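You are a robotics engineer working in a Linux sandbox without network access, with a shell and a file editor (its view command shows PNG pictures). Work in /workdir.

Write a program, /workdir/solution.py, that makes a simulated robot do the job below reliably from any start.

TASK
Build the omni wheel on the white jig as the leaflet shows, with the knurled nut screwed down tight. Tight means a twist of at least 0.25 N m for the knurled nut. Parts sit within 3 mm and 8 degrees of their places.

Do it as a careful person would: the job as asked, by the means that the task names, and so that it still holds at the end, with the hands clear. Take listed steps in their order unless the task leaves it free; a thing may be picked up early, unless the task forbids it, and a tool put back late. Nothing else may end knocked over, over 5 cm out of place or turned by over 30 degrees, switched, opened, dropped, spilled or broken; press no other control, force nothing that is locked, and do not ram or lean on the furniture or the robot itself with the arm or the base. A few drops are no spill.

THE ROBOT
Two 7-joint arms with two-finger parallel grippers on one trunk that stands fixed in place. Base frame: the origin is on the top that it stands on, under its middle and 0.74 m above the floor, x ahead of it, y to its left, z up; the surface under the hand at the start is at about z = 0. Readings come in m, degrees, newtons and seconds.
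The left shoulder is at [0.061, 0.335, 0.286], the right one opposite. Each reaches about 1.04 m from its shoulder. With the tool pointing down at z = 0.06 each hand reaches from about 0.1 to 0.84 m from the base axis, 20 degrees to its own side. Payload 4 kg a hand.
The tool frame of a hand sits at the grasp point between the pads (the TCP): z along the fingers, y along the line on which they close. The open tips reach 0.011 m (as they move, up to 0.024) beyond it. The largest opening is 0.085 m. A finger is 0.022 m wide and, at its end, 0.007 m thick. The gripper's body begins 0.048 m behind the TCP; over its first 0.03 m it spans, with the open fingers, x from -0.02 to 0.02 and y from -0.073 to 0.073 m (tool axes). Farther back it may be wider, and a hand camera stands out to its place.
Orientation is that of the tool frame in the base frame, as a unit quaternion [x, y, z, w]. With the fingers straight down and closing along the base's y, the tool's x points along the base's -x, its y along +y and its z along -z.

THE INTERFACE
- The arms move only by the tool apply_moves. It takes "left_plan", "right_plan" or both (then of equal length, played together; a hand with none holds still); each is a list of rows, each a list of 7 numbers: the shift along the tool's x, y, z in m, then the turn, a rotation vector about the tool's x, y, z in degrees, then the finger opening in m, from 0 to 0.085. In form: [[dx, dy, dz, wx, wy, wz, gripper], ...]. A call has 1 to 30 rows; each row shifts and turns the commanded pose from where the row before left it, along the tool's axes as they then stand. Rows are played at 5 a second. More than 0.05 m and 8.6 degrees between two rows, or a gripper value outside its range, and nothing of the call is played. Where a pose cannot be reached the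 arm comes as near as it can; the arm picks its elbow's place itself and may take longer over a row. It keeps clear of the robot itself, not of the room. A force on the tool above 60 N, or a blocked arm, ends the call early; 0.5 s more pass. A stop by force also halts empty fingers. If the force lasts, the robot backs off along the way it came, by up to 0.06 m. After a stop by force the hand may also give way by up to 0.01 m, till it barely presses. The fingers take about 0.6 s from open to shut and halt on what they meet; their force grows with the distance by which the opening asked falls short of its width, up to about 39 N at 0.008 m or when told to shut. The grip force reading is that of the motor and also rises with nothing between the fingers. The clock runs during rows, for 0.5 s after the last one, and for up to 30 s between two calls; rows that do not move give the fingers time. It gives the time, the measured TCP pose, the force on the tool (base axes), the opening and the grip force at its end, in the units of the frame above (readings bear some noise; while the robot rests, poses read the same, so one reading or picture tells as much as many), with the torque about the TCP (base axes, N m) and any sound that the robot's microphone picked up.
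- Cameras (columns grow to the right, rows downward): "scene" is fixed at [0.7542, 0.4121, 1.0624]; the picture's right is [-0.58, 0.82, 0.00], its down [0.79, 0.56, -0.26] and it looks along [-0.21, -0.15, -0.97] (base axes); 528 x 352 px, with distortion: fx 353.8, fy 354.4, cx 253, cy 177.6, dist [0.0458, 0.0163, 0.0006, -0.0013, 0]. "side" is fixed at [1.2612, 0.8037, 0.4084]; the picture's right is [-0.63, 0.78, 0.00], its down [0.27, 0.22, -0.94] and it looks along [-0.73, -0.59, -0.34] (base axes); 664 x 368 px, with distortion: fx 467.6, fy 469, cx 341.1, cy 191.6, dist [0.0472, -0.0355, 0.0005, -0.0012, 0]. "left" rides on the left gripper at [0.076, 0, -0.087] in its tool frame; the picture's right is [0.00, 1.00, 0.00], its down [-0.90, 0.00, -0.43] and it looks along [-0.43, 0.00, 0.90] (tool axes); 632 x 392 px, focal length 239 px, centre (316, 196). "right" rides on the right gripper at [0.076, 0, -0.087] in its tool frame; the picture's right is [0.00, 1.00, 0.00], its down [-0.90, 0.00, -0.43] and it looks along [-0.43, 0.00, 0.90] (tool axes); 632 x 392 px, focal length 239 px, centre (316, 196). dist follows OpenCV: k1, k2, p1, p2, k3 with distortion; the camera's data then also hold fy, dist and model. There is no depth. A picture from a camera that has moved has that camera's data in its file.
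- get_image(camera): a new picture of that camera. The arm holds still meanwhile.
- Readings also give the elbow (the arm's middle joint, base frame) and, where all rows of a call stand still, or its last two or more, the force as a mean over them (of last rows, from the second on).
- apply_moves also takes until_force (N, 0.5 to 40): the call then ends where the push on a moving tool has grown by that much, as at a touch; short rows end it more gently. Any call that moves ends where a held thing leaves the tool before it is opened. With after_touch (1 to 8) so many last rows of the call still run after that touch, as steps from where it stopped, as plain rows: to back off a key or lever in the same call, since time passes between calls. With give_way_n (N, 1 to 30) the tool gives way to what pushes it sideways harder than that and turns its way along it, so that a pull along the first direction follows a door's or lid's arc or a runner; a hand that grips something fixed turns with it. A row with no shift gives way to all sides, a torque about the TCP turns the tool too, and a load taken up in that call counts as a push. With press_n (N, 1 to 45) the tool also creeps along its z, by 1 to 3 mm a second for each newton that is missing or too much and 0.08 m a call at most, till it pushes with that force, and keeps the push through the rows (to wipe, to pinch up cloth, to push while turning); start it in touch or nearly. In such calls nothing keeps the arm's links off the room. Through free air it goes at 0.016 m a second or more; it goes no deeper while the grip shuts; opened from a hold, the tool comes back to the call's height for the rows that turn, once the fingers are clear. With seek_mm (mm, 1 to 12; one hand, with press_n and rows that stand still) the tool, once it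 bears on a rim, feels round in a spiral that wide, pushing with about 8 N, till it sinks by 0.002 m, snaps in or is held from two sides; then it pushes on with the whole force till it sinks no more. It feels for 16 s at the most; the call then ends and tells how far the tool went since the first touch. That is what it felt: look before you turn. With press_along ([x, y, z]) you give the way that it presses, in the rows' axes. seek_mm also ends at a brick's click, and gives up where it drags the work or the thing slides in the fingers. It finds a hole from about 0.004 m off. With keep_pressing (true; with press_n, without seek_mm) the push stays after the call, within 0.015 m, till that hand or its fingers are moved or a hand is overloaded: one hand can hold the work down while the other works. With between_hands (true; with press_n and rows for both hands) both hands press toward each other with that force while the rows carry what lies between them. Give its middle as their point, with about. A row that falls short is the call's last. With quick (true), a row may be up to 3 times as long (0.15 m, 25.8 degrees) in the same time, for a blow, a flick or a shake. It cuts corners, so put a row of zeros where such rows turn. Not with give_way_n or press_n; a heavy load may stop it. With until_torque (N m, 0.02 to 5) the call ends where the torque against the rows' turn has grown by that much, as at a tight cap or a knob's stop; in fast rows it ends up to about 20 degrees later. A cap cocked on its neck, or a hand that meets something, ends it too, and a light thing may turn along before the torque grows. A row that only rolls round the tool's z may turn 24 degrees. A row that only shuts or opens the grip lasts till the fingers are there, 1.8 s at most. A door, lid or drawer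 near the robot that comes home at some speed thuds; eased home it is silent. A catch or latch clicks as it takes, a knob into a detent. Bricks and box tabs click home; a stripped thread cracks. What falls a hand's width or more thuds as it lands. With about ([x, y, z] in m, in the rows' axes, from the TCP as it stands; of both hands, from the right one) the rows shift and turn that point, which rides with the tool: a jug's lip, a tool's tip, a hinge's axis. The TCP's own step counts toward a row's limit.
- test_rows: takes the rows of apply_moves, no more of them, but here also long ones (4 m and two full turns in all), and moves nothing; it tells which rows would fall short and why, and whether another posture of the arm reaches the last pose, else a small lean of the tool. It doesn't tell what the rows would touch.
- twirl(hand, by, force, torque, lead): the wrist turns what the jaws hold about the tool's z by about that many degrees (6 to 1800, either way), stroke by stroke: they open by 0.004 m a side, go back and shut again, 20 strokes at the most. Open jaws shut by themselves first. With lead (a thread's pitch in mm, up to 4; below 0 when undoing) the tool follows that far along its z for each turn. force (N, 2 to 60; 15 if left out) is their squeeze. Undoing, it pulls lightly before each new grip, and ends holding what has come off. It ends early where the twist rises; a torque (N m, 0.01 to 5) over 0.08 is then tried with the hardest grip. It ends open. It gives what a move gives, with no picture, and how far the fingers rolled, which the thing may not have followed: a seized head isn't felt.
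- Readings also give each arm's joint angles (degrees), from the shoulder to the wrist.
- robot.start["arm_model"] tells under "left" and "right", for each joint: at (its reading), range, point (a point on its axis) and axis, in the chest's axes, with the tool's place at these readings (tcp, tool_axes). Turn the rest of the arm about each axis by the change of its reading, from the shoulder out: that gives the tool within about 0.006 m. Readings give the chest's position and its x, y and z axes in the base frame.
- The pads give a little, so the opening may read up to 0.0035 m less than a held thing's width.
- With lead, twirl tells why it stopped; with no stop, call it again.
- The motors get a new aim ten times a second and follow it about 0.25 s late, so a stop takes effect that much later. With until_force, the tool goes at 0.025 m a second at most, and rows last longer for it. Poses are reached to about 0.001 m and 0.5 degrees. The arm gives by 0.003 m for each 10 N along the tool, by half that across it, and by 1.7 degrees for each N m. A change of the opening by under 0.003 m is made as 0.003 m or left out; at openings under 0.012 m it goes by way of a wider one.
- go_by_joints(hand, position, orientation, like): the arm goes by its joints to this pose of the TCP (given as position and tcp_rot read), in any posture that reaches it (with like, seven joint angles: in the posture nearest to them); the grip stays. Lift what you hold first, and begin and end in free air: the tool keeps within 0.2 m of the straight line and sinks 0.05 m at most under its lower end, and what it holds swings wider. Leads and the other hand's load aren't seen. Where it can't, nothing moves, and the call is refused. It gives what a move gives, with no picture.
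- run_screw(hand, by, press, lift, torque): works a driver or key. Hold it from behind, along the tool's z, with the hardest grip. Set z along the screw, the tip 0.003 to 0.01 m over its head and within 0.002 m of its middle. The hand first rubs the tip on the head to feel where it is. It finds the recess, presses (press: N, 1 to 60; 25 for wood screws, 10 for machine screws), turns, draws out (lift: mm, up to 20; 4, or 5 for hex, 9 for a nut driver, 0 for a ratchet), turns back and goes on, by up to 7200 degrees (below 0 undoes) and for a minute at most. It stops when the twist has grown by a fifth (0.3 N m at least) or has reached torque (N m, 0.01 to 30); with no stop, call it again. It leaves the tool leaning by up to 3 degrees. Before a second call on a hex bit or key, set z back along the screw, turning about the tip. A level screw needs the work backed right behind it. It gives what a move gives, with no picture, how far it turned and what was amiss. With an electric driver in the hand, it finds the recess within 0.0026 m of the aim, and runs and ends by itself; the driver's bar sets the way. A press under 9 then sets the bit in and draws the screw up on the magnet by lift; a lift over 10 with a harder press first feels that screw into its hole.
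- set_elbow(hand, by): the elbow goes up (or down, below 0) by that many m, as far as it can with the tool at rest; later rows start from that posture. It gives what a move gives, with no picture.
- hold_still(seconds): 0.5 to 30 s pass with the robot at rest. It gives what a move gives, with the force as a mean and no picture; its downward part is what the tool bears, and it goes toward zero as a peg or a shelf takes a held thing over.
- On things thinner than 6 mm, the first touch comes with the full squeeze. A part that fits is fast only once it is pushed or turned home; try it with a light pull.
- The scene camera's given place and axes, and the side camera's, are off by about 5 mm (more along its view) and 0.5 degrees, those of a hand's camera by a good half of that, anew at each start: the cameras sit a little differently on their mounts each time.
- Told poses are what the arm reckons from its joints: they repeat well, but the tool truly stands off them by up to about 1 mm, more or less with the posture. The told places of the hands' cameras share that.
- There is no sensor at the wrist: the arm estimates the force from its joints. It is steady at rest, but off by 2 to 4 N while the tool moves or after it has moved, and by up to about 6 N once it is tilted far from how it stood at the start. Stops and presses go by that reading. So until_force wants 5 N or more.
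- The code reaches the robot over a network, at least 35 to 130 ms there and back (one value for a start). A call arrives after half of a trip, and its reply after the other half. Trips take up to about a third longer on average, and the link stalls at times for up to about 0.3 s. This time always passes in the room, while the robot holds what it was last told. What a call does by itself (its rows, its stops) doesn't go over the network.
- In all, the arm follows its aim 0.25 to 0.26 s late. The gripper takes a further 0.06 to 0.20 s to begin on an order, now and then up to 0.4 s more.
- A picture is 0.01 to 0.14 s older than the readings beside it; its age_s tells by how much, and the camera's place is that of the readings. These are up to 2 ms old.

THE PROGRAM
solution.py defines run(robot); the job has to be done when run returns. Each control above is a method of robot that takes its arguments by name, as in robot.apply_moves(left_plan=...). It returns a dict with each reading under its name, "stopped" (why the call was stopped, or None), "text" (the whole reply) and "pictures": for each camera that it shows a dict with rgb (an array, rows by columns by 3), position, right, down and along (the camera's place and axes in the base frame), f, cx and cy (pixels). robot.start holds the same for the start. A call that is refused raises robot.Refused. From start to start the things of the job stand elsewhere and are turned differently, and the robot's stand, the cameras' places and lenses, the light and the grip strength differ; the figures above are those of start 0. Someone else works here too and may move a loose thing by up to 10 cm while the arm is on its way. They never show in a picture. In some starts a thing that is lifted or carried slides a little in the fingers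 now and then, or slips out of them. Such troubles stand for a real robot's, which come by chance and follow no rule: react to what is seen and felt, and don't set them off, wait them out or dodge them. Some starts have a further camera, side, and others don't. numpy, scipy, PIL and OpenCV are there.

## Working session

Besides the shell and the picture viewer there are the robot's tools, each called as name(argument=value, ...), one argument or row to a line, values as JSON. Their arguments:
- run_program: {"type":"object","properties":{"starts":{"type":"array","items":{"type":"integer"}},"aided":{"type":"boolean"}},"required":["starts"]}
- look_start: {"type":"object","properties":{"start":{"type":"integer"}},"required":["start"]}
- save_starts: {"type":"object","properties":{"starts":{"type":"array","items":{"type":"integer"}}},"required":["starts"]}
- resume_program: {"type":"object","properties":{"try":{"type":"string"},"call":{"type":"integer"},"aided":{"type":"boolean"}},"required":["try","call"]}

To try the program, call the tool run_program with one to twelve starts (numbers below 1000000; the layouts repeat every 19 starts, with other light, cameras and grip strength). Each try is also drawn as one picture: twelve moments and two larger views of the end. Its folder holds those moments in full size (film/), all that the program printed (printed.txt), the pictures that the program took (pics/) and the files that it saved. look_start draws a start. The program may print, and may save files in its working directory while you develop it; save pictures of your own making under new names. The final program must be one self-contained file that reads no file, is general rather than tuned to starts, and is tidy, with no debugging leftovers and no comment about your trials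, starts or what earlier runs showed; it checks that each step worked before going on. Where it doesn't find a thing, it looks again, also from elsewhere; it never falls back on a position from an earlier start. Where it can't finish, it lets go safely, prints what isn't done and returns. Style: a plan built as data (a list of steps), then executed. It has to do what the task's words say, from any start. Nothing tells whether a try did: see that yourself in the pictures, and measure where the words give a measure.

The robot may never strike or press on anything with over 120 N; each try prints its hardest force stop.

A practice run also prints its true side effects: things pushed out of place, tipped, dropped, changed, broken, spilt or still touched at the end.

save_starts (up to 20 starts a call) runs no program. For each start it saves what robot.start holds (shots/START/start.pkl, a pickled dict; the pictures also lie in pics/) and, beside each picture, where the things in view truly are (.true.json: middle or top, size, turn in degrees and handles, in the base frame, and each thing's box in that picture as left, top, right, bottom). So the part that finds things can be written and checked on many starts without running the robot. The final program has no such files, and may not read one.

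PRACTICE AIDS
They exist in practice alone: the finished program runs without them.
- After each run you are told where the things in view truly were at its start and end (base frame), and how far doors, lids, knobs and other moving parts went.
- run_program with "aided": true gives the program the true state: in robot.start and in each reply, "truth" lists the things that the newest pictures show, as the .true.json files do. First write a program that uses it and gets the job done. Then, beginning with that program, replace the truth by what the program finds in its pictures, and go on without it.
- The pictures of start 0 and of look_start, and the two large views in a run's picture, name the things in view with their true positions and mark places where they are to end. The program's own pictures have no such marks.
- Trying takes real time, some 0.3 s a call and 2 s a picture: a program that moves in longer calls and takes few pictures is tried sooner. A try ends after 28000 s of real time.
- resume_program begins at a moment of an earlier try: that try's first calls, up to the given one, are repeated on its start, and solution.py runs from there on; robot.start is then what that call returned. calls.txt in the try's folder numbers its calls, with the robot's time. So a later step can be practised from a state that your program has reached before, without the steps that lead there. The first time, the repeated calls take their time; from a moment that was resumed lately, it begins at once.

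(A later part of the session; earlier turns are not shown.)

```bash
cd /workdir/dev; ls -la; cat build.sh; wc -l *.py; ls /workdir/runs | tail -20
```

```text
total 328
drwxr-xr-x 3 agent agent  4096 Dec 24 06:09 .
drwxr-xr-x 9 agent agent  4096 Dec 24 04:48 ..
-rw-r--r-- 1 agent agent  2607 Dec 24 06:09 a_geom.py
-rw-r--r-- 1 agent agent  4172 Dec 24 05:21 b1_shapes.py
-rw-r--r-- 1 agent agent  1168 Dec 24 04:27 b2_parts.py
-rw-r--r-- 1 agent agent  3551 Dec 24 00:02 ba.py
-rw-r--r-- 1 agent agent  2829 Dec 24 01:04 ba2.py
-rwxr-xr-x 1 agent agent   103 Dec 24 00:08 build.sh
-rw-r--r-- 1 agent agent 10922 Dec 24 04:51 c1_vision.py
-rw-r--r-- 1 agent agent  7618 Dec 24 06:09 c2_finding.py
-rw-r--r-- 1 agent agent   224 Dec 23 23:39 c6.npy
-rw-r--r-- 1 agent agent   176 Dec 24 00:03 c6b.npy
-rw-r--r-- 1 agent agent   176 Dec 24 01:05 c6c.npy
-rw-r--r-- 1 agent agent   169 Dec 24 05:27 chk.py
-rw-r--r-- 1 agent agent  7124 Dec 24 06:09 d1_arm.py
-rw-r--r-- 1 agent agent  9655 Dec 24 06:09 d2_room.py
-rw-r--r-- 1 agent agent  4968 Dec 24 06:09 e1_grips.py
-rw-r--r-- 1 agent agent 22033 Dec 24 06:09 e2_job.py
-rw-r--r-- 1 agent agent  1816 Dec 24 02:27 fake.py
-rw-r--r-- 1 agent agent  2886 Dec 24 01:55 lib.py
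drwxr-xr-x 2 agent agent  4096 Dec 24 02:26 old
-rw-r--r-- 1 agent agent   360 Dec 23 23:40 p6.pkl
-rw-r--r-- 1 agent agent   883 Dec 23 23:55 t1.py
-rw-r--r-- 1 agent agent   419 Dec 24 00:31 t10.py
-rw-r--r-- 1 agent agent   515 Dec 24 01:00 t11.py
-rw-r--r-- 1 agent agent   434 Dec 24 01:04 t12.py
-rw-r--r-- 1 agent agent   752 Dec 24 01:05 t13.py
-rw-r--r-- 1 agent agent   445 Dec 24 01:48 t14.py
-rw-r--r-- 1 agent agent   653 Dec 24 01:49 t15.py
-rw-r--r-- 1 agent agent  2567 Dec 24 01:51 t16.py
-rw-r--r-- 1 agent agent  2126 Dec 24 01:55 t17.py
-rw-r--r-- 1 agent agent   938 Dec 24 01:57 t18.py
-rw-r--r-- 1 agent agent   734 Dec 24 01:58 t19.py
-rw-r--r-- 1 agent agent   681 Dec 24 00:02 t2.py
-rw-r--r-- 1 agent agent   784 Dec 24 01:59 t20.py
-rw-r--r-- 1 agent agent   330 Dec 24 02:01 t21.py
-rw-r--r-- 1 agent agent  1527 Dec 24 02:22 t22.py
-rw-r--r-- 1 agent agent   367 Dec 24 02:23 t23.py
-rw-r--r-- 1 agent agent  1102 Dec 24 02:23 t24.py
-rw-r--r-- 1 agent agent  1339 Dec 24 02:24 t25.py
-rw-r--r-- 1 agent agent  1244 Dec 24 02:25 t26.py
-rw-r--r-- 1 agent agent   975 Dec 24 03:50 t27.py
-rw-r--r-- 1 agent agent  2166 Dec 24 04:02 t28.py
-rw-r--r-- 1 agent agent  1401 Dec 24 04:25 t29.py
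-rw-r--r-- 1 agent agent   693 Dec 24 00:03 t3.py
-rw-r--r-- 1 agent agent   894 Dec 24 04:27 t30.py
-rw-r--r-- 1 agent agent  1254 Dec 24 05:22 t31.py
-rw-r--r-- 1 agent agent  1416 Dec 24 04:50 t32.py
-rw-r--r-- 1 agent agent  1505 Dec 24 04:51 t33.py
-rw-r--r-- 1 agent agent  1694 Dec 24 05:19 t34.py
-rw-r--r-- 1 agent agent   467 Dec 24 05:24 t35.py
-rw-r--r-- 1 agent agent  1032 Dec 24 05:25 t36.py
-rw-r--r-- 1 agent agent   923 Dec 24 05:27 t37.py
-rw-r--r-- 1 agent agent   769 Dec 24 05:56 t38.py
-rw-r--r-- 1 agent agent  1264 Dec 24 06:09 t39.py
-rw-r--r-- 1 agent agent   630 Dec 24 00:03 t4.py
-rw-r--r-- 1 agent agent   886 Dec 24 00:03 t5.py
-rw-r--r-- 1 agent agent  1250 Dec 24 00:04 t6.py
-rw-r--r-- 1 agent agent  1920 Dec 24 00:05 t7.py
-rw-r--r-- 1 agent agent   294 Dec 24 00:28 t8.py
-rw-r--r-- 1 agent agent  1561 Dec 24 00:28 t9.py
-rw-r--r-- 1 agent agent   292 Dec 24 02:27 xed.py
-rw-r--r-- 1 agent agent  1358 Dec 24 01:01 z_cal.py
-rw-r--r-- 1 agent agent   942 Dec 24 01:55 z_data.py
-rw-r--r-- 1 agent agent  1563 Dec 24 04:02 z_dev.py
-rw-r--r-- 1 agent agent  1351 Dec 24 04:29 z_drop.py
-rw-r--r-- 1 agent agent  1771 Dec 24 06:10 z_probe.py
-rw-r--r-- 1 agent agent  3153 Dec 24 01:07 z_truth.py
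#!/bin/sh
cd /workdir/dev; cat [a-e]*_*.py "$@" > ../solution.py; python3 -m py_compile ../solution.py
   102 a_geom.py
    86 b1_shapes.py
    19 b2_parts.py
    59 ba.py
    43 ba2.py
   210 c1_vision.py
   154 c2_finding.py
     3 chk.py
   137 d1_arm.py
   187 d2_room.py
    95 e1_grips.py
   437 e2_job.py
    31 fake.py
    48 lib.py
    12 t1.py
     6 t10.py
    11 t11.py
    10 t12.py
     9 t13.py
     7 t14.py
    10 t15.py
    34 t16.py
    31 t17.py
    15 t18.py
    12 t19.py
     8 t2.py
    14 t20.py
     6 t21.py
    22 t22.py
     6 t23.py
    30 t24.py
    22 t25.py
    23 t26.py
    14 t27.py
    35 t28.py
    32 t29.py
    11 t3.py
    16 t30.py
    16 t31.py
    18 t32.py
    24 t33.py
    28 t34.py
     9 t35.py
    14 t36.py
    15 t37.py
    13 t38.py
    15 t39.py
    13 t4.py
    17 t5.py
    26 t6.py
    26 t7.py
     6 t8.py
    31 t9.py
     4 xed.py
    18 z_cal.py
    13 z_data.py
    25 z_dev.py
    25 z_drop.py
    27 z_probe.py
    46 z_truth.py
  2436 total
021_start300
021_start307
021_start311
021_start316
022_start311
023_start300
023_start307
023_start311
023_start316
024_start300
024_start311
024_start321
024_start324
024_start329
024_start333
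025_start333
026_start333
027_start333
028_start311
029_start329
```

```bash
cd /workdir/dev; cat a_geom.py b1_shapes.py b2_parts.py
```

```text
"""Builds the omni wheel on its jig: hub, five rollers, middle plate, five rollers, cover, washer, nut.

Every part is found in pictures, fitted with a model of its edges, gripped, measured again in the
hand over its place, lowered by feel and checked. Lengths are in m and angles in degrees, except in
the tables of shapes, which are in mm. A pose is a 4 x 4 matrix in the base frame.
"""
import contextlib
import functools
import itertools
from collections import namedtuple

import cv2
import numpy as np
from scipy.optimize import least_squares
from scipy.spatial import ConvexHull
from scipy.spatial.transform import Rotation

MM = 0.001
UP = np.array([0.0, 0.0, 1.0])
WIDE = 0.085


class Trouble(Exception):
    """Something didn't go as planned; the step may be tried again."""


# ---------------------------------------------------------------- geometry

def turn(vector):
    return Rotation.from_rotvec(vector, degrees=True).as_matrix()


def turn_of(matrix):
    return Rotation.from_matrix(matrix).as_rotvec(degrees=True)


def heading(angle):
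    return np.array([np.cos(np.radians(angle)), np.sin(np.radians(angle)), 0.0])


def bearing(vector):
    return float(np.degrees(np.arctan2(vector[1], vector[0])))


def wrap(angle, period=360.0):
    return (angle + period / 2) % period - period / 2


def length(vectors):
    return np.linalg.norm(vectors, axis=-1)


def unit(vectors):
    return vectors / np.maximum(length(vectors), 1e-12)[..., None]


def ramp(value, zero, one):
    return np.clip((value - zero) / (one - zero), 0.0, 1.0)


def pose(position=(0, 0, 0), axes=np.eye(3)):
    matrix = np.eye(4)
    matrix[:3, :3], matrix[:3, 3] = axes, position
    return matrix


def level(x=0.0, y=0.0, z=0.0, yaw=0.0):
    return pose((x, y, z), turn(UP * yaw))


def shifted(matrix, shift):
    return pose(shift) @ matrix


def carry(matrix, points):
    return points @ matrix[:3, :3].T + matrix[:3, 3]


def inverse(matrix):
    return np.linalg.inv(matrix)


def yaw_of(matrix):
    return bearing(matrix[:3, 0])


def angle_between(a, b):
    return float(np.degrees(np.arccos(np.clip(a @ b, -1, 1))))


def alike(a, b, distance, angle):
    """Whether two poses differ by less than this distance and this angle."""
    step = inverse(a) @ b
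    return length(step[:3, 3]) < distance and length(turn_of(step[:3, :3])) < angle


def box(x, y, z, step):
    """Points that fill the box with these three ranges."""
    ticks = [np.linspace(a, b, int(np.ceil(abs(b - a) / step)) + 1) for a, b in (x, y, z)]
    return np.stack(np.meshgrid(*ticks, indexing="ij"), -1).reshape(-1, 3)


# ---------------------------------------------------------------- shapes of the parts (mm)

def circle(radius, middle=(0, 0), corners=48):
    angles = np.arange(corners) * 2 * np.pi / corners
    return np.c_[np.cos(angles), np.sin(angles)] * radius + middle


def pentagon(apothem):
    return circle(apothem / np.cos(np.pi / 5), corners=5)


def star(half_pocket, first_pocket):
    """A plate's outline, from the line between the middle of a pocket and the middle of an arm."""
    half = np.c_[half_pocket, np.zeros(len(half_pocket))]
    sector = np.r_[half[::-1] * [1, -1, 1], half]
    return np.concatenate([sector @ turn(UP * (first_pocket + 72 * k)).T for k in range(5)])[:, :2]


def prism(outline, bottom, top, hole=None):
    return [(bottom, outline), (top, outline)], hole


def lathe(profile, hole=None):
    corners = int(np.clip(4 * max(radius for _, radius in profile), 10, 60))
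    return [(z, circle(radius, corners=corners)) for z, radius in profile], hole


class Shape:
    """A part's model, made of solids that are stacks of outlines: its edges and what lies inside it."""
    CELL, REACH, SPACING = 0.25, 70.0, 1.6

    def __init__(self, solids, axes=np.eye(3)):
        self.axes = axes
        size = int(2 * self.REACH / self.CELL)
        self.low, self.high = np.full((size, size), 1e3), np.full((size, size), -1e3)
        edges = []
        for levels, hole in solids:
            self._fill(levels, hole)
            edges += self._edges(levels)
            if hole is not None:
                edges += self._edges([(levels[0][0], hole[::-1]), (levels[-1][0], hole[::-1])])
        self.points, self.tangents, self.face_a, self.face_b = np.array(edges).transpose(1, 0, 2) @ axes.T
        self.points *= MM
        self.sharp = (self.face_a * self.face_b).sum(1) < 0.8
        self.extent = np.array([self.points.min(0), self.points.max(0)])
        self.middle, self.radius = UP * self.extent[:, 2].mean(), length(self.points[:, :2]).max()
        grid = box(*(self.extent + [[1.5 * MM], [-1.5 * MM]]).T, step=np.ptp(self.extent, axis=0).max() / 20)
        inward = -MM * unit(self.face_a + self.face_b)
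        self.body, self.skin = grid[self.holds(grid)], (self.points + inward)[self.holds(self.points + 8 * inward)][::3]

    def _fill(self, levels, hole):
        def area(outline):
            corners = np.round(((outline + self.REACH) / self.CELL - 0.5) * 16).astype(np.int32)
            return cv2.fillPoly(np.zeros(self.low.shape, np.uint8), [corners], 1, shift=4) > 0

        for (z0, outline0), (z1, outline1) in zip(levels, levels[1:]):
            inside = area((outline0 + outline1) / 2)
            if hole is not None:
                inside &= ~area(hole)
            self.low[inside] = np.minimum(self.low[inside], z0)
            self.high[inside] = np.maximum(self.high[inside], z1)

    def _edges(self, levels):
        """Points along the edges of a stack, each with its direction and the two faces' normals."""
        rings = np.array([np.c_[outline, np.full(len(outline), z)] for z, outline in levels])
        onward = np.roll(rings, -1, 1)
        sides = unit(np.cross(onward[:-1] - rings[:-1], rings[1:] - rings[:-1]))
        cap = np.broadcast_to(UP, (1,) + sides.shape[1:])
        lines = [(rings, onward, np.r_[-cap, sides], np.r_[sides, cap]),
                 (rings[:-1], rings[1:], np.roll(sides, 1, 1), sides)]
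        samples = []
        for group in lines:
            for start, end, face_a, face_b in zip(*(part.reshape(-1, 3) for part in group)):
                count = max(1, round(length(end - start) / self.SPACING))
                samples += [(start + (end - start) * (k + 0.5) / count, unit(end - start), face_a, face_b)
                            for k in range(count)]
        return samples

    def holds(self, points):
        """Which of these points (m, in the part's frame) lie inside the part."""
        local = points @ self.axes / MM
        cell = np.clip((local[..., :2] + self.REACH) / self.CELL, 0, len(self.low) - 1).astype(int)
        cell = cell[..., 1], cell[..., 0]
        return (self.low[cell] < local[..., 2]) & (local[..., 2] < self.high[cell])


POCKET = [(22.9, 8.85), (37.0, 17.9), (56.9, 17.9), (56.0, 24.45), (53.9, 28.7)]
SEATED_POCKET = POCKET[:2] + [(47.5, 17.9), (47.5, 24.45), (53.6, 24.45), (53.6, 17.9)] + POCKET[2:]
BARREL = [(z, 12.05 - 2.35 * (z / 16.4) ** 2) for z in np.linspace(-16.4, 16.4, 13)]
SCREWS = [prism(circle(3.3, 36 * heading(72 * k)[:2], 12), 5.2, 6.2) for k in range(5)]

SHAPES = {
    "jig": Shape([lathe([(0, 45.9), (5.2, 45.9)]), lathe([(5.2, 22.1), (20, 22.1)]), prism(pentagon(7.4), 20, 29.5)]
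                 + SCREWS),
    "hub": Shape([prism(star(SEATED_POCKET, 0), 0, 11), prism(pentagon(12.7), 11, 42.4),
                  lathe([(42.4, 5.9), (61.6, 5.9), (62.6, 5.1)])]),
    "middle": Shape([prism(star(POCKET, 0), 0, 9.5, pentagon(13.5)),
                     prism(star(SEATED_POCKET, 36), 9.5, 25, pentagon(13.5))]),
    "cover": Shape([prism(star(POCKET, 36), 0, 8, pentagon(13.5))]),
    "washer": Shape([lathe([(0, 20.9), (8, 20.9)], circle(6.6, corners=24))]),
    "nut": Shape([lathe([(0, 10), (5.5, 10), (5.5, 18.6), (14.2, 17.9)], circle(6.6, corners=24))]),
    "roller": Shape([lathe(BARREL), lathe([(-23.2, 2.5), (23.2, 2.5)])], axes=turn([90, 0, 0])),
}
```

```bash
cd /workdir/dev; cat b2_parts.py c1_vision.py c2_finding.py
```

```text
POCKET = [(22.9, 8.85), (37.0, 17.9), (56.9, 17.9), (56.0, 24.45), (53.9, 28.7)]
SEATED_POCKET = POCKET[:2] + [(47.5, 17.9), (47.5, 24.45), (53.6, 24.45), (53.6, 17.9)] + POCKET[2:]
BARREL = [(z, 12.05 - 2.35 * (z / 16.4) ** 2) for z in np.linspace(-16.4, 16.4, 13)]
SCREWS = [prism(circle(3.3, 36 * heading(72 * k)[:2], 12), 5.2, 6.2) for k in range(5)]

SHAPES = {
    "jig": Shape([lathe([(0, 45.9), (5.2, 45.9)]), lathe([(5.2, 22.1), (20, 22.1)]), prism(pentagon(7.4), 20, 29.5)]
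                 + SCREWS),
    "hub": Shape([prism(star(SEATED_POCKET, 0), 0, 11), prism(pentagon(12.7), 11, 42.4),
                  lathe([(42.4, 5.9), (61.6, 5.9), (62.6, 5.1)])]),
    "middle": Shape([prism(star(POCKET, 0), 0, 9.5, pentagon(13.5)),
                     prism(star(SEATED_POCKET, 36), 9.5, 25, pentagon(13.5))]),
    "cover": Shape([prism(star(POCKET, 36), 0, 8, pentagon(13.5))]),
    "washer": Shape([lathe([(0, 20.9), (8, 20.9)], circle(6.6, corners=24))]),
    "nut": Shape([lathe([(0, 10), (5.5, 10), (5.5, 18.6), (14.2, 17.9)], circle(6.6, corners=24))]),
    "roller": Shape([lathe(BARREL), lathe([(-23.2, 2.5), (23.2, 2.5)])], axes=turn([90, 0, 0])),
}


# ---------------------------------------------------------------- the gripper's shape

FINGER_WIDTH = 22.0


def tip_reach(opening):
    """How far the finger tips reach beyond the TCP; they move on an arc."""
    return 0.011 + 0.05715 * (np.sqrt(1 - (opening / 2 / 0.05715 - 0.096) ** 2) - 0.7627)


def gripper_blocks(opening):
    """The gripper as convex blocks in the tool frame, each given by its corners."""
    face, tip = opening / 2 / MM, tip_reach(opening) / MM
    sections = [  # half width in x, then corners in (y, z)
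        (FINGER_WIDTH / 2, [(face, tip), (face + 6.5, tip), (face, tip - 38), (face + 6.5, tip - 38)]),
        (7.5, [(face + 6, tip - 6.5), (face + 13, tip - 6.5), (face, tip - 45), (face + 13, tip - 45)]),
        (19.5, [(face, tip - 39), (face + 14, tip - 39), (6, -85), (20, -85)]),
        (13.5, [(face + 10, tip - 40), (face + 31, tip - 44), (face + 31, tip - 55), (66, -74), (40, -80)]),
    ]
    blocks = [[(x, side * y, z) for x in (-half, half) for y, z in corners]
              for half, corners in sections for side in (-1, 1)]
    blocks.append([(x, y, z) for x, z in ((-20, -48), (20, -48), (-37, -78), (37, -78)) for y in (-35, 35)])
    return [np.array(block) * MM for block in blocks]


# ---------------------------------------------------------------- pictures

GOOD_FIT, SURE_FIT = 0.3, 0.52


def camera_of(picture):
    axes = np.array([picture["right"], picture["down"], picture["along"]]).T
    return pose(picture["position"], Rotation.from_matrix(axes).as_matrix())


class View:
    """One picture with its camera. A hand's camera is placed by the tool's pose, and the gripper is masked."""

    def __init__(self, picture, arm=None):
        self.rgb = np.asarray(picture["rgb"], np.float32)
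        self.light = (self.rgb / 255) ** 2.2
        self.focal = np.array([picture["f"], picture.get("fy", picture["f"])])
        self.centre = np.array([picture["cx"], picture["cy"]]) - 0.5
        self.bend = np.asarray(picture.get("dist", np.zeros(5)), float)
        self.told = arm.tool @ arm.camera if arm else camera_of(picture)
        self.correct(arm.mount if arm else np.zeros(6))
        self.clear = np.zeros(self.rgb.shape[:2], np.uint8)
        self.clear[2:-2, 2:-2] = 1
        if arm:
            self.tool, self.opening = arm.tool, arm.width
            for block in gripper_blocks(arm.width):
                self.cover(carry(arm.tool, block), margin=2 if arm.mount.any() else 10)

    def colours(self):
        return colours_of(self)

    def correct(self, mount):
        """Applies how the camera truly sits: a shift and a turn, in its own axes."""
        self.camera = self.told @ pose(mount[:3], turn(mount[3:]))
        self.eye = self.camera[:3, 3]

    def project(self, points):
        local = (points - self.eye) @ self.camera[:3, :3]
        flat = np.clip(local[..., :2] / np.maximum(local[..., 2:], 1e-4), -50, 50)
        if self.bend.any():
            k1, k2, p1, p2, k3 = self.bend
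            x, y = flat[..., 0], flat[..., 1]
            r2 = np.minimum(x * x + y * y, 1.5)
            flat = flat * (1 + r2 * (k1 + r2 * (k2 + r2 * k3)))[..., None] + np.stack(
                [2 * p1 * x * y + p2 * (r2 + 2 * x * x), p1 * (r2 + 2 * y * y) + 2 * p2 * x * y], -1)
        return flat * self.focal + self.centre

    def cover(self, corners, margin):
        """Marks what a convex thing with these corners hides."""
        hull = cv2.convexHull(np.round(self.project(corners)).astype(np.int32))
        cv2.fillConvexPoly(self.clear, hull, 0)
        cv2.polylines(self.clear, [hull], True, 0, 2 * margin)

    @staticmethod
    def sample(image, pixels, smooth=cv2.INTER_LINEAR):
        """The image's values at these pixels (any shape by 2); zero outside it."""
        flat = pixels.reshape(-1, 2).astype(np.float32)
        rows = np.resize(flat, (len(flat) // 512 + 1, 512, 2))
        values = cv2.remap(image, rows, None, smooth).reshape(-1, *image.shape[2:])
        return values[:len(flat)].reshape(pixels.shape[:-1] + image.shape[2:])

    def shows(self, points, things=()):
        """Which points are in the picture and hidden neither by the gripper nor by these (shape, pose)."""
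        seen = self.sample(self.clear, self.project(points), cv2.INTER_NEAREST) > 0
        steps = np.r_[np.arange(0.7, 20, 0.9), np.arange(20, 80, 2.0)][:, None] * MM
        for shape, where in things:
            local = carry(inverse(where), points[seen])
            rays = unit(carry(inverse(where), self.eye) - local)
            seen[seen] = ~shape.holds(local[:, None] + rays[:, None] * steps).any(1)
        return seen


class Edges:
    """The edges of a shape that a view should show, and the picture's edges that lie near each of them."""
    STEP = 0.5

    def __init__(self, view, shape, where, axes, spread, others):
        rotation = where[:3, :3]
        to_eye = carry(inverse(where), view.eye) - shape.points
        front_a, front_b = (shape.face_a * to_eye).sum(1) > 0, (shape.face_b * to_eye).sum(1) > 0
        use = np.flatnonzero((front_a != front_b) | (shape.sharp & front_a))
        lifted = shape.points[use] + 0.45 * MM * unit(shape.face_a[use] + shape.face_b[use])
        use = use[view.shows(carry(where, lifted), [(shape, where), *others])]
        points = carry(where, shape.points[use])
        pixels = view.project(points)
        along = unit(view.project(points + shape.tangents[use] @ rotation.T * 0.1 * MM) - pixels)
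        across = along[:, ::-1] * [1, -1]
        arms = points - carry(where, shape.middle)
        moves = [np.broadcast_to(axis, arms.shape) for axis in axes.T]
        moves += [np.cross(axis, arms) * np.radians(1) for axis in axes.T]
        self.gain = np.stack([((view.project(points + 0.01 * move * size) - pixels) * across).sum(1) * 100
                              for move, size in zip(moves, spread)], 1)
        self.view, self.local, self.pixels, self.along, self.across = view, shape.points[use], pixels, along, across

    def search(self, reach):
        """Finds the strongest steps in colour within so many pixels across each edge."""
        offsets = np.arange(-reach - 1.5, reach + 1.6, self.STEP)
        lines = self.pixels[:, None] + self.across[:, None] * offsets[:, None]
        colour = sum(View.sample(self.view.light, lines + self.along[:, None] * side, cv2.INTER_CUBIC)
                     for side in (-1, 0, 1)) / 3
        slope = length(colour[:, 2:] - colour[:, :-2])
        contrast = slope / (colour[:, 1:-1].mean(2) + 0.04)
        before, here, after = slope[:, :-2], slope[:, 1:-1], slope[:, 2:]
        peak = (here > before) & (here >= after) & (View.sample(self.view.clear, lines[:, 2:-2]) > 0)
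        strength = peak * contrast[:, 1:-1] ** 2 / (contrast[:, 1:-1] ** 2 + 0.35 ** 2)
        place = offsets[2:-2] + self.STEP * (before - after) / np.minimum(2 * (before + after - 2 * here), -1e-6)
        best = np.argsort(-strength, axis=1)[:, :7]
        self.found, self.strength = np.take_along_axis(place, best, 1), np.take_along_axis(strength, best, 1)


class Fit:
    """The pose near a guess at which a shape's edges lie on the edges in the views.

    spread tells how uncertain the guess is: three shifts (mm) and three turns along the given axes.
    """

    def __init__(self, views, shape, guess, spread, axes=np.eye(3), others=()):
        self.views, self.shape, self.guess, self.axes, self.others = views, shape, guess, axes, others
        self.spread = np.array(spread, float) * [MM, MM, MM, 1, 1, 1]
        self.state, self.quality, self.pose, self.count = np.zeros(6), 0.0, guess, 0
        for wide, blurs in ((True, (1.5, 1.0)), (False, (1.2, 0.9, 0.7)), (False, (0.7, 0.6, 0.6))):
            if not self._look(wide):
                self.quality = 0.0
                return
            step = self._scan() if wide else np.zeros(6)
            for blur in blurs:
                step = self._refine(step, blur)
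            self.state = self.state + step
            self.pose = self._pose_at(self.state)
            self.quality = float(self._match(step, 0.8).max(1).mean())

    def _pose_at(self, state):
        change = state * self.spread
        pivot = carry(self.guess, self.shape.middle)
        return pose(pivot + self.axes @ change[:3], turn(self.axes @ change[3:])) @ shifted(self.guess, -pivot)

    def _look(self, wide):
        self.edges = [Edges(view, self.shape, self.pose, self.axes, self.spread, self.others) for view in self.views]
        self.edges = [edges for edges in self.edges if len(edges.pixels)]
        self.count = sum(len(edges.pixels) for edges in self.edges)
        if self.count < 30:
            return False
        self.gain = np.concatenate([edges.gain for edges in self.edges])
        self.reach = int(np.clip(3 * np.percentile(length(self.gain), 90), 4, 30)) if wide else 4
        for edges in self.edges:
            edges.search(self.reach)
        self.found = np.concatenate([edges.found for edges in self.edges])
        self.strength = np.concatenate([edges.strength for edges in self.edges])
        return True

    def _match(self, step, blur):
        return self.strength * np.exp(-0.5 * ((self.found - (self.gain @ step)[:, None]) / blur) ** 2)

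    def _scan(self):
        """Tries many poses, then more round the best ones."""
        random = np.random.default_rng(0)
        rows = random.permutation(self.count)[:400]
        offsets = np.arange(-self.reach, self.reach + 0.1, Edges.STEP)
        trials = random.normal(size=(2500, 6)) * 1.3
        for blur, keep, jitter in ((max(1.5, self.reach / 9), 40, 0.3), (1.4, 15, 0.12), (1.0, 1, 0.0)):
            miss = (self.found[rows, None] - offsets[:, None]) / blur
            table = (self.strength[rows, None] * np.exp(-0.5 * miss ** 2)).max(2)
            column = np.round((trials @ self.gain[rows].T + self.reach) / Edges.STEP).astype(int)
            score = table[np.arange(len(rows)), np.clip(column, 0, len(offsets) - 1)].mean(1)
            best = trials[np.argsort(0.003 * (trials ** 2).sum(1) - score)[:keep]]
            trials = np.r_[best, np.repeat(best, 1200 // keep, 0) + random.normal(size=(1200, 6)) * jitter]
        return best[0]

    def _refine(self, step, blur):
        for _ in range(3):
            match = self._match(step, blur)
            self.weight = match.max(1)
            self.target = np.take_along_axis(self.found, match.argmax(1)[:, None], 1)[:, 0]
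            pull = self.gain.T * self.weight
            self.sureness = pull @ self.gain + np.eye(6)
            step = np.linalg.solve(self.sureness, pull @ self.target - self.state)
        return step


def likeliest(fits, worth=lambda fit: fit.quality):
    """The first fit, which is the one from the expected pose, unless another one is clearly better."""
    return max(fits, key=lambda fit: worth(fit) + 0.06 * (fit is fits[0]))


# ---------------------------------------------------------------- finding things by colour and outline

Look = namedtuple("Look", "colour height turns")
LOOKS = {  # the height (mm) at which the outline lies, and the turns that look different
    "jig": Look("white", 5, [0]),
    "hub": Look("white", 9, range(0, 72, 8)),
    "middle": Look("red", 19, range(0, 72, 8)),
    "cover": Look("blue", 6, range(0, 72, 8)),
    "washer": Look("yellow", 6, [0]),
    "nut": Look("yellow", 10, [0]),
    "roller": Look("black", 17, range(0, 180, 15)),
}
DISCS = ("washer", "nut")
Sighting = namedtuple("Sighting", "score kind pose view")


def colours_of(view):
    """How much each pixel has of each colour that matters, judged against the green of the table."""
    logs = np.log(cv2.GaussianBlur(view.rgb, (0, 0), 0.6) + 12)
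    hue, light = logs[..., ::2] - logs[..., 1:2], logs.mean(2)
    green, usual = np.array([-0.22, -0.19]), 5.0
    for _ in range(3):
        table = (length(hue - green) < 0.12) & (view.clear > 0) & (light > 4.2)
        if table.any():
            green, usual = np.median(hue[table], 0), np.median(light[table])
    hue, light = hue - green, light - usual
    redder, bluer = hue[..., 0], hue[..., 1]
    colours = {
        "table": ramp(length(hue), 0.18, 0.11) * ramp(light, -1.3, -0.9) * ramp(light, 0.5, 0.35),
        "wood": ramp(length(hue - [0.35, -0.1]), 0.2, 0.12) * ramp(light, -0.8, -0.4),
        "white": ramp(length(hue - [0.2, 0.16]), 0.2, 0.13) * ramp(light, -0.15, 0.15),
        "black": ramp(length(hue - [0.23, 0.13]), 0.28, 0.18) * ramp(light, -0.1, -0.35),
        "red": ramp(redder, 0.35, 0.55) * ramp(bluer, -0.3, -0.15),
        "blue": ramp(bluer - redder, 0.1, 0.25) * ramp(bluer, 0.1, 0.2),
        "yellow": ramp(bluer, -0.15, -0.3) * ramp(redder, 0.0, 0.1),
    }
    glint, glare = 0.6 * colours["white"], ramp(view.rgb[..., :2].min(2), 225, 245)
    colours["red"], colours["blue"] = np.maximum(colours["red"], glint), np.maximum(colours["blue"], glint)
    colours["yellow"] = np.max([colours["yellow"], glint + 0.6 * colours["wood"], glare], 0)
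    colours["ground"] = np.maximum(colours["table"], colours["wood"])
    return {name: (image * view.clear).astype(np.float32) for name, image in colours.items()}


def colour_share(kind, fit):
    """How much of a fitted part shows the part's colour. White in the shade can't be told."""
    (view,), colour = fit.views, LOOKS[kind].colour
    points = carry(fit.pose, fit.shape.skin)
    shares = View.sample(view.colours[colour], view.project(points[view.shows(points, fit.others)]))
    return 1.0 if colour == "white" else float(shares.sum() / max(len(shares), 1))


class Chart:
    """A grid over the part of the room that the arms reach, onto which pictures are laid."""

    def __init__(self, cell):
        self.cell = cell
        x, y = np.meshgrid(np.arange(-0.2, 1.2, cell), np.arange(-0.5, 0.5, cell))
        self.points = np.stack([x, y, 0 * x], -1)

    def lay(self, view, names, height):
        pixels = view.project(self.points + UP * height).astype(np.float32)
        return [cv2.remap(view.colours[name], pixels, None, cv2.INTER_LINEAR) for name in names]

    def room_in(self, mask):
        """How far each cell of a mask lies from its border."""
        return cv2.distanceTransform(mask.astype(np.uint8), cv2.DIST_L2, 3) * self.cell

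    def stencil(self, radius, yaw):
        """The points of a square patch of the grid, as a thing that is turned by yaw has them."""
        ticks = np.arange(-int(radius / self.cell), int(radius / self.cell) + 1) * self.cell
        x, y = np.meshgrid(ticks, ticks)
        return np.stack([x, y, 0 * x], -1) @ turn(UP * yaw)

    def matches(self, own, ground, stencils, least):
        """(score, pose) where own colour fills a stencil's inside and the ground shows round it."""
        def share(image, mask):
            return cv2.filter2D(image, -1, mask.astype(np.float32) / mask.sum(), borderType=cv2.BORDER_CONSTANT)

        best, yaws = np.zeros_like(own), np.zeros_like(own)
        for yaw, inside, outside in stencils:
            score = share(own, inside) * share(ground, outside)
            yaws[score > best] = yaw
            best = np.maximum(best, score)
        peaks = (best > least) & (best == cv2.dilate(best, np.ones((9, 9))))
        found = [(float(score), level(*point, yaw)) for score, point, yaw in zip(best[peaks], self.points[peaks], yaws[peaks])]
        return sorted(found, key=lambda match: -match[0])


FINE, COARSE = Chart(0.002), Chart(0.005)


@functools.lru_cache(maxsize=None)
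def stencils_of(kind):
    shape, stencils = SHAPES[kind], []
    for yaw in LOOKS[kind].turns:
        points = FINE.stencil(shape.radius + 0.014, yaw)
        inside = np.any([shape.holds(points + UP * z) for z in np.linspace(*shape.extent[:, 2], 15)[1:-1]], 0)
        if kind == "roller":
            inside &= np.abs(points[..., 1]) < 0.016
        apart = FINE.room_in(~inside)
        outside = (apart > 0.0025) & (apart < 0.011)
        if kind in ("middle", "washer", "nut"):
            outside &= length(points) > shape.radius
        stencils.append((yaw, inside, outside))
    return stencils


def sightings(views, kinds, least=0.3):
    """Where these views seem to show parts of these kinds, the likeliest first."""
    found = []
    for view in views:
        for kind in kinds:
            look = LOOKS[kind]
            own, ground = FINE.lay(view, (look.colour, "ground" if kind == "roller" else "table"), look.height * MM)
            found += [Sighting(score, kind, where, view)
                      for score, where in FINE.matches(own, ground * (1 - own), stencils_of(kind), least)]
    return sorted(found, key=lambda sighting: -sighting.score)


def seen_as(views, colour, height=0.0):
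    """For each view, how much each cell of the coarse chart has of a colour."""
    return np.array([COARSE.lay(view, [colour], height)[0] for view in views])


def find_leaflet(views, facing):
    """Points on the leaflet and its stand. It faces a given place, and is known by its edge on the table."""
    width, depth, height, lean = 0.42, 0.193, 0.265, 0.135
    table = seen_as(views, "table").max(0)
    paper = seen_as(views, "white").max(0) * (1 - table)
    stencils = []
    for yaw in range(0, 360, 2):
        x, y, _ = np.moveaxis(COARSE.stencil(width / 2 + 0.04, yaw), -1, 0)
        beyond = np.maximum(np.abs(x) - width / 2, -y)
        stencils.append((yaw, (beyond < 0) & (y < 0.05), (beyond > 0) & (beyond < 0.02) & (y < 0.04)))
    face = box((-width / 2, width / 2), (0, 0), (0, height), 0.01)
    face[:, 1] = face[:, 2] * lean / height
    for _, where in COARSE.matches(paper, table, stencils, 0.3):
        if carry(inverse(where), facing)[1] < -0.05:
            print("leaflet", _, carry(where, np.array([0, depth / 2, 0])).round(3), yaw_of(where))  # dev
            return carry(where, np.r_[face, box((-width / 2, width / 2), (lean, depth), (0, 0.2), 0.02)])
    return None


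def find_tray(views):
    """Points that fill the wooden tray."""
    wood = (seen_as(views, "wood", 0.012).max(0) > 0.5) & (seen_as(views, "table", 0.012).max(0) < 0.5)
    outlines, _ = cv2.findContours(wood.astype(np.uint8), cv2.RETR_EXTERNAL, cv2.CHAIN_APPROX_SIMPLE)
    inside = np.zeros(wood.shape, np.uint8)
    for outline in sorted(outlines, key=cv2.contourArea)[-1:]:
        if cv2.contourArea(outline) * COARSE.cell ** 2 > 0.005:
            cv2.fillConvexPoly(inside, cv2.convexHull(outline), 1)
    return np.concatenate([COARSE.points[inside > 0] + UP * z for z in (0.008, 0.02)])
```

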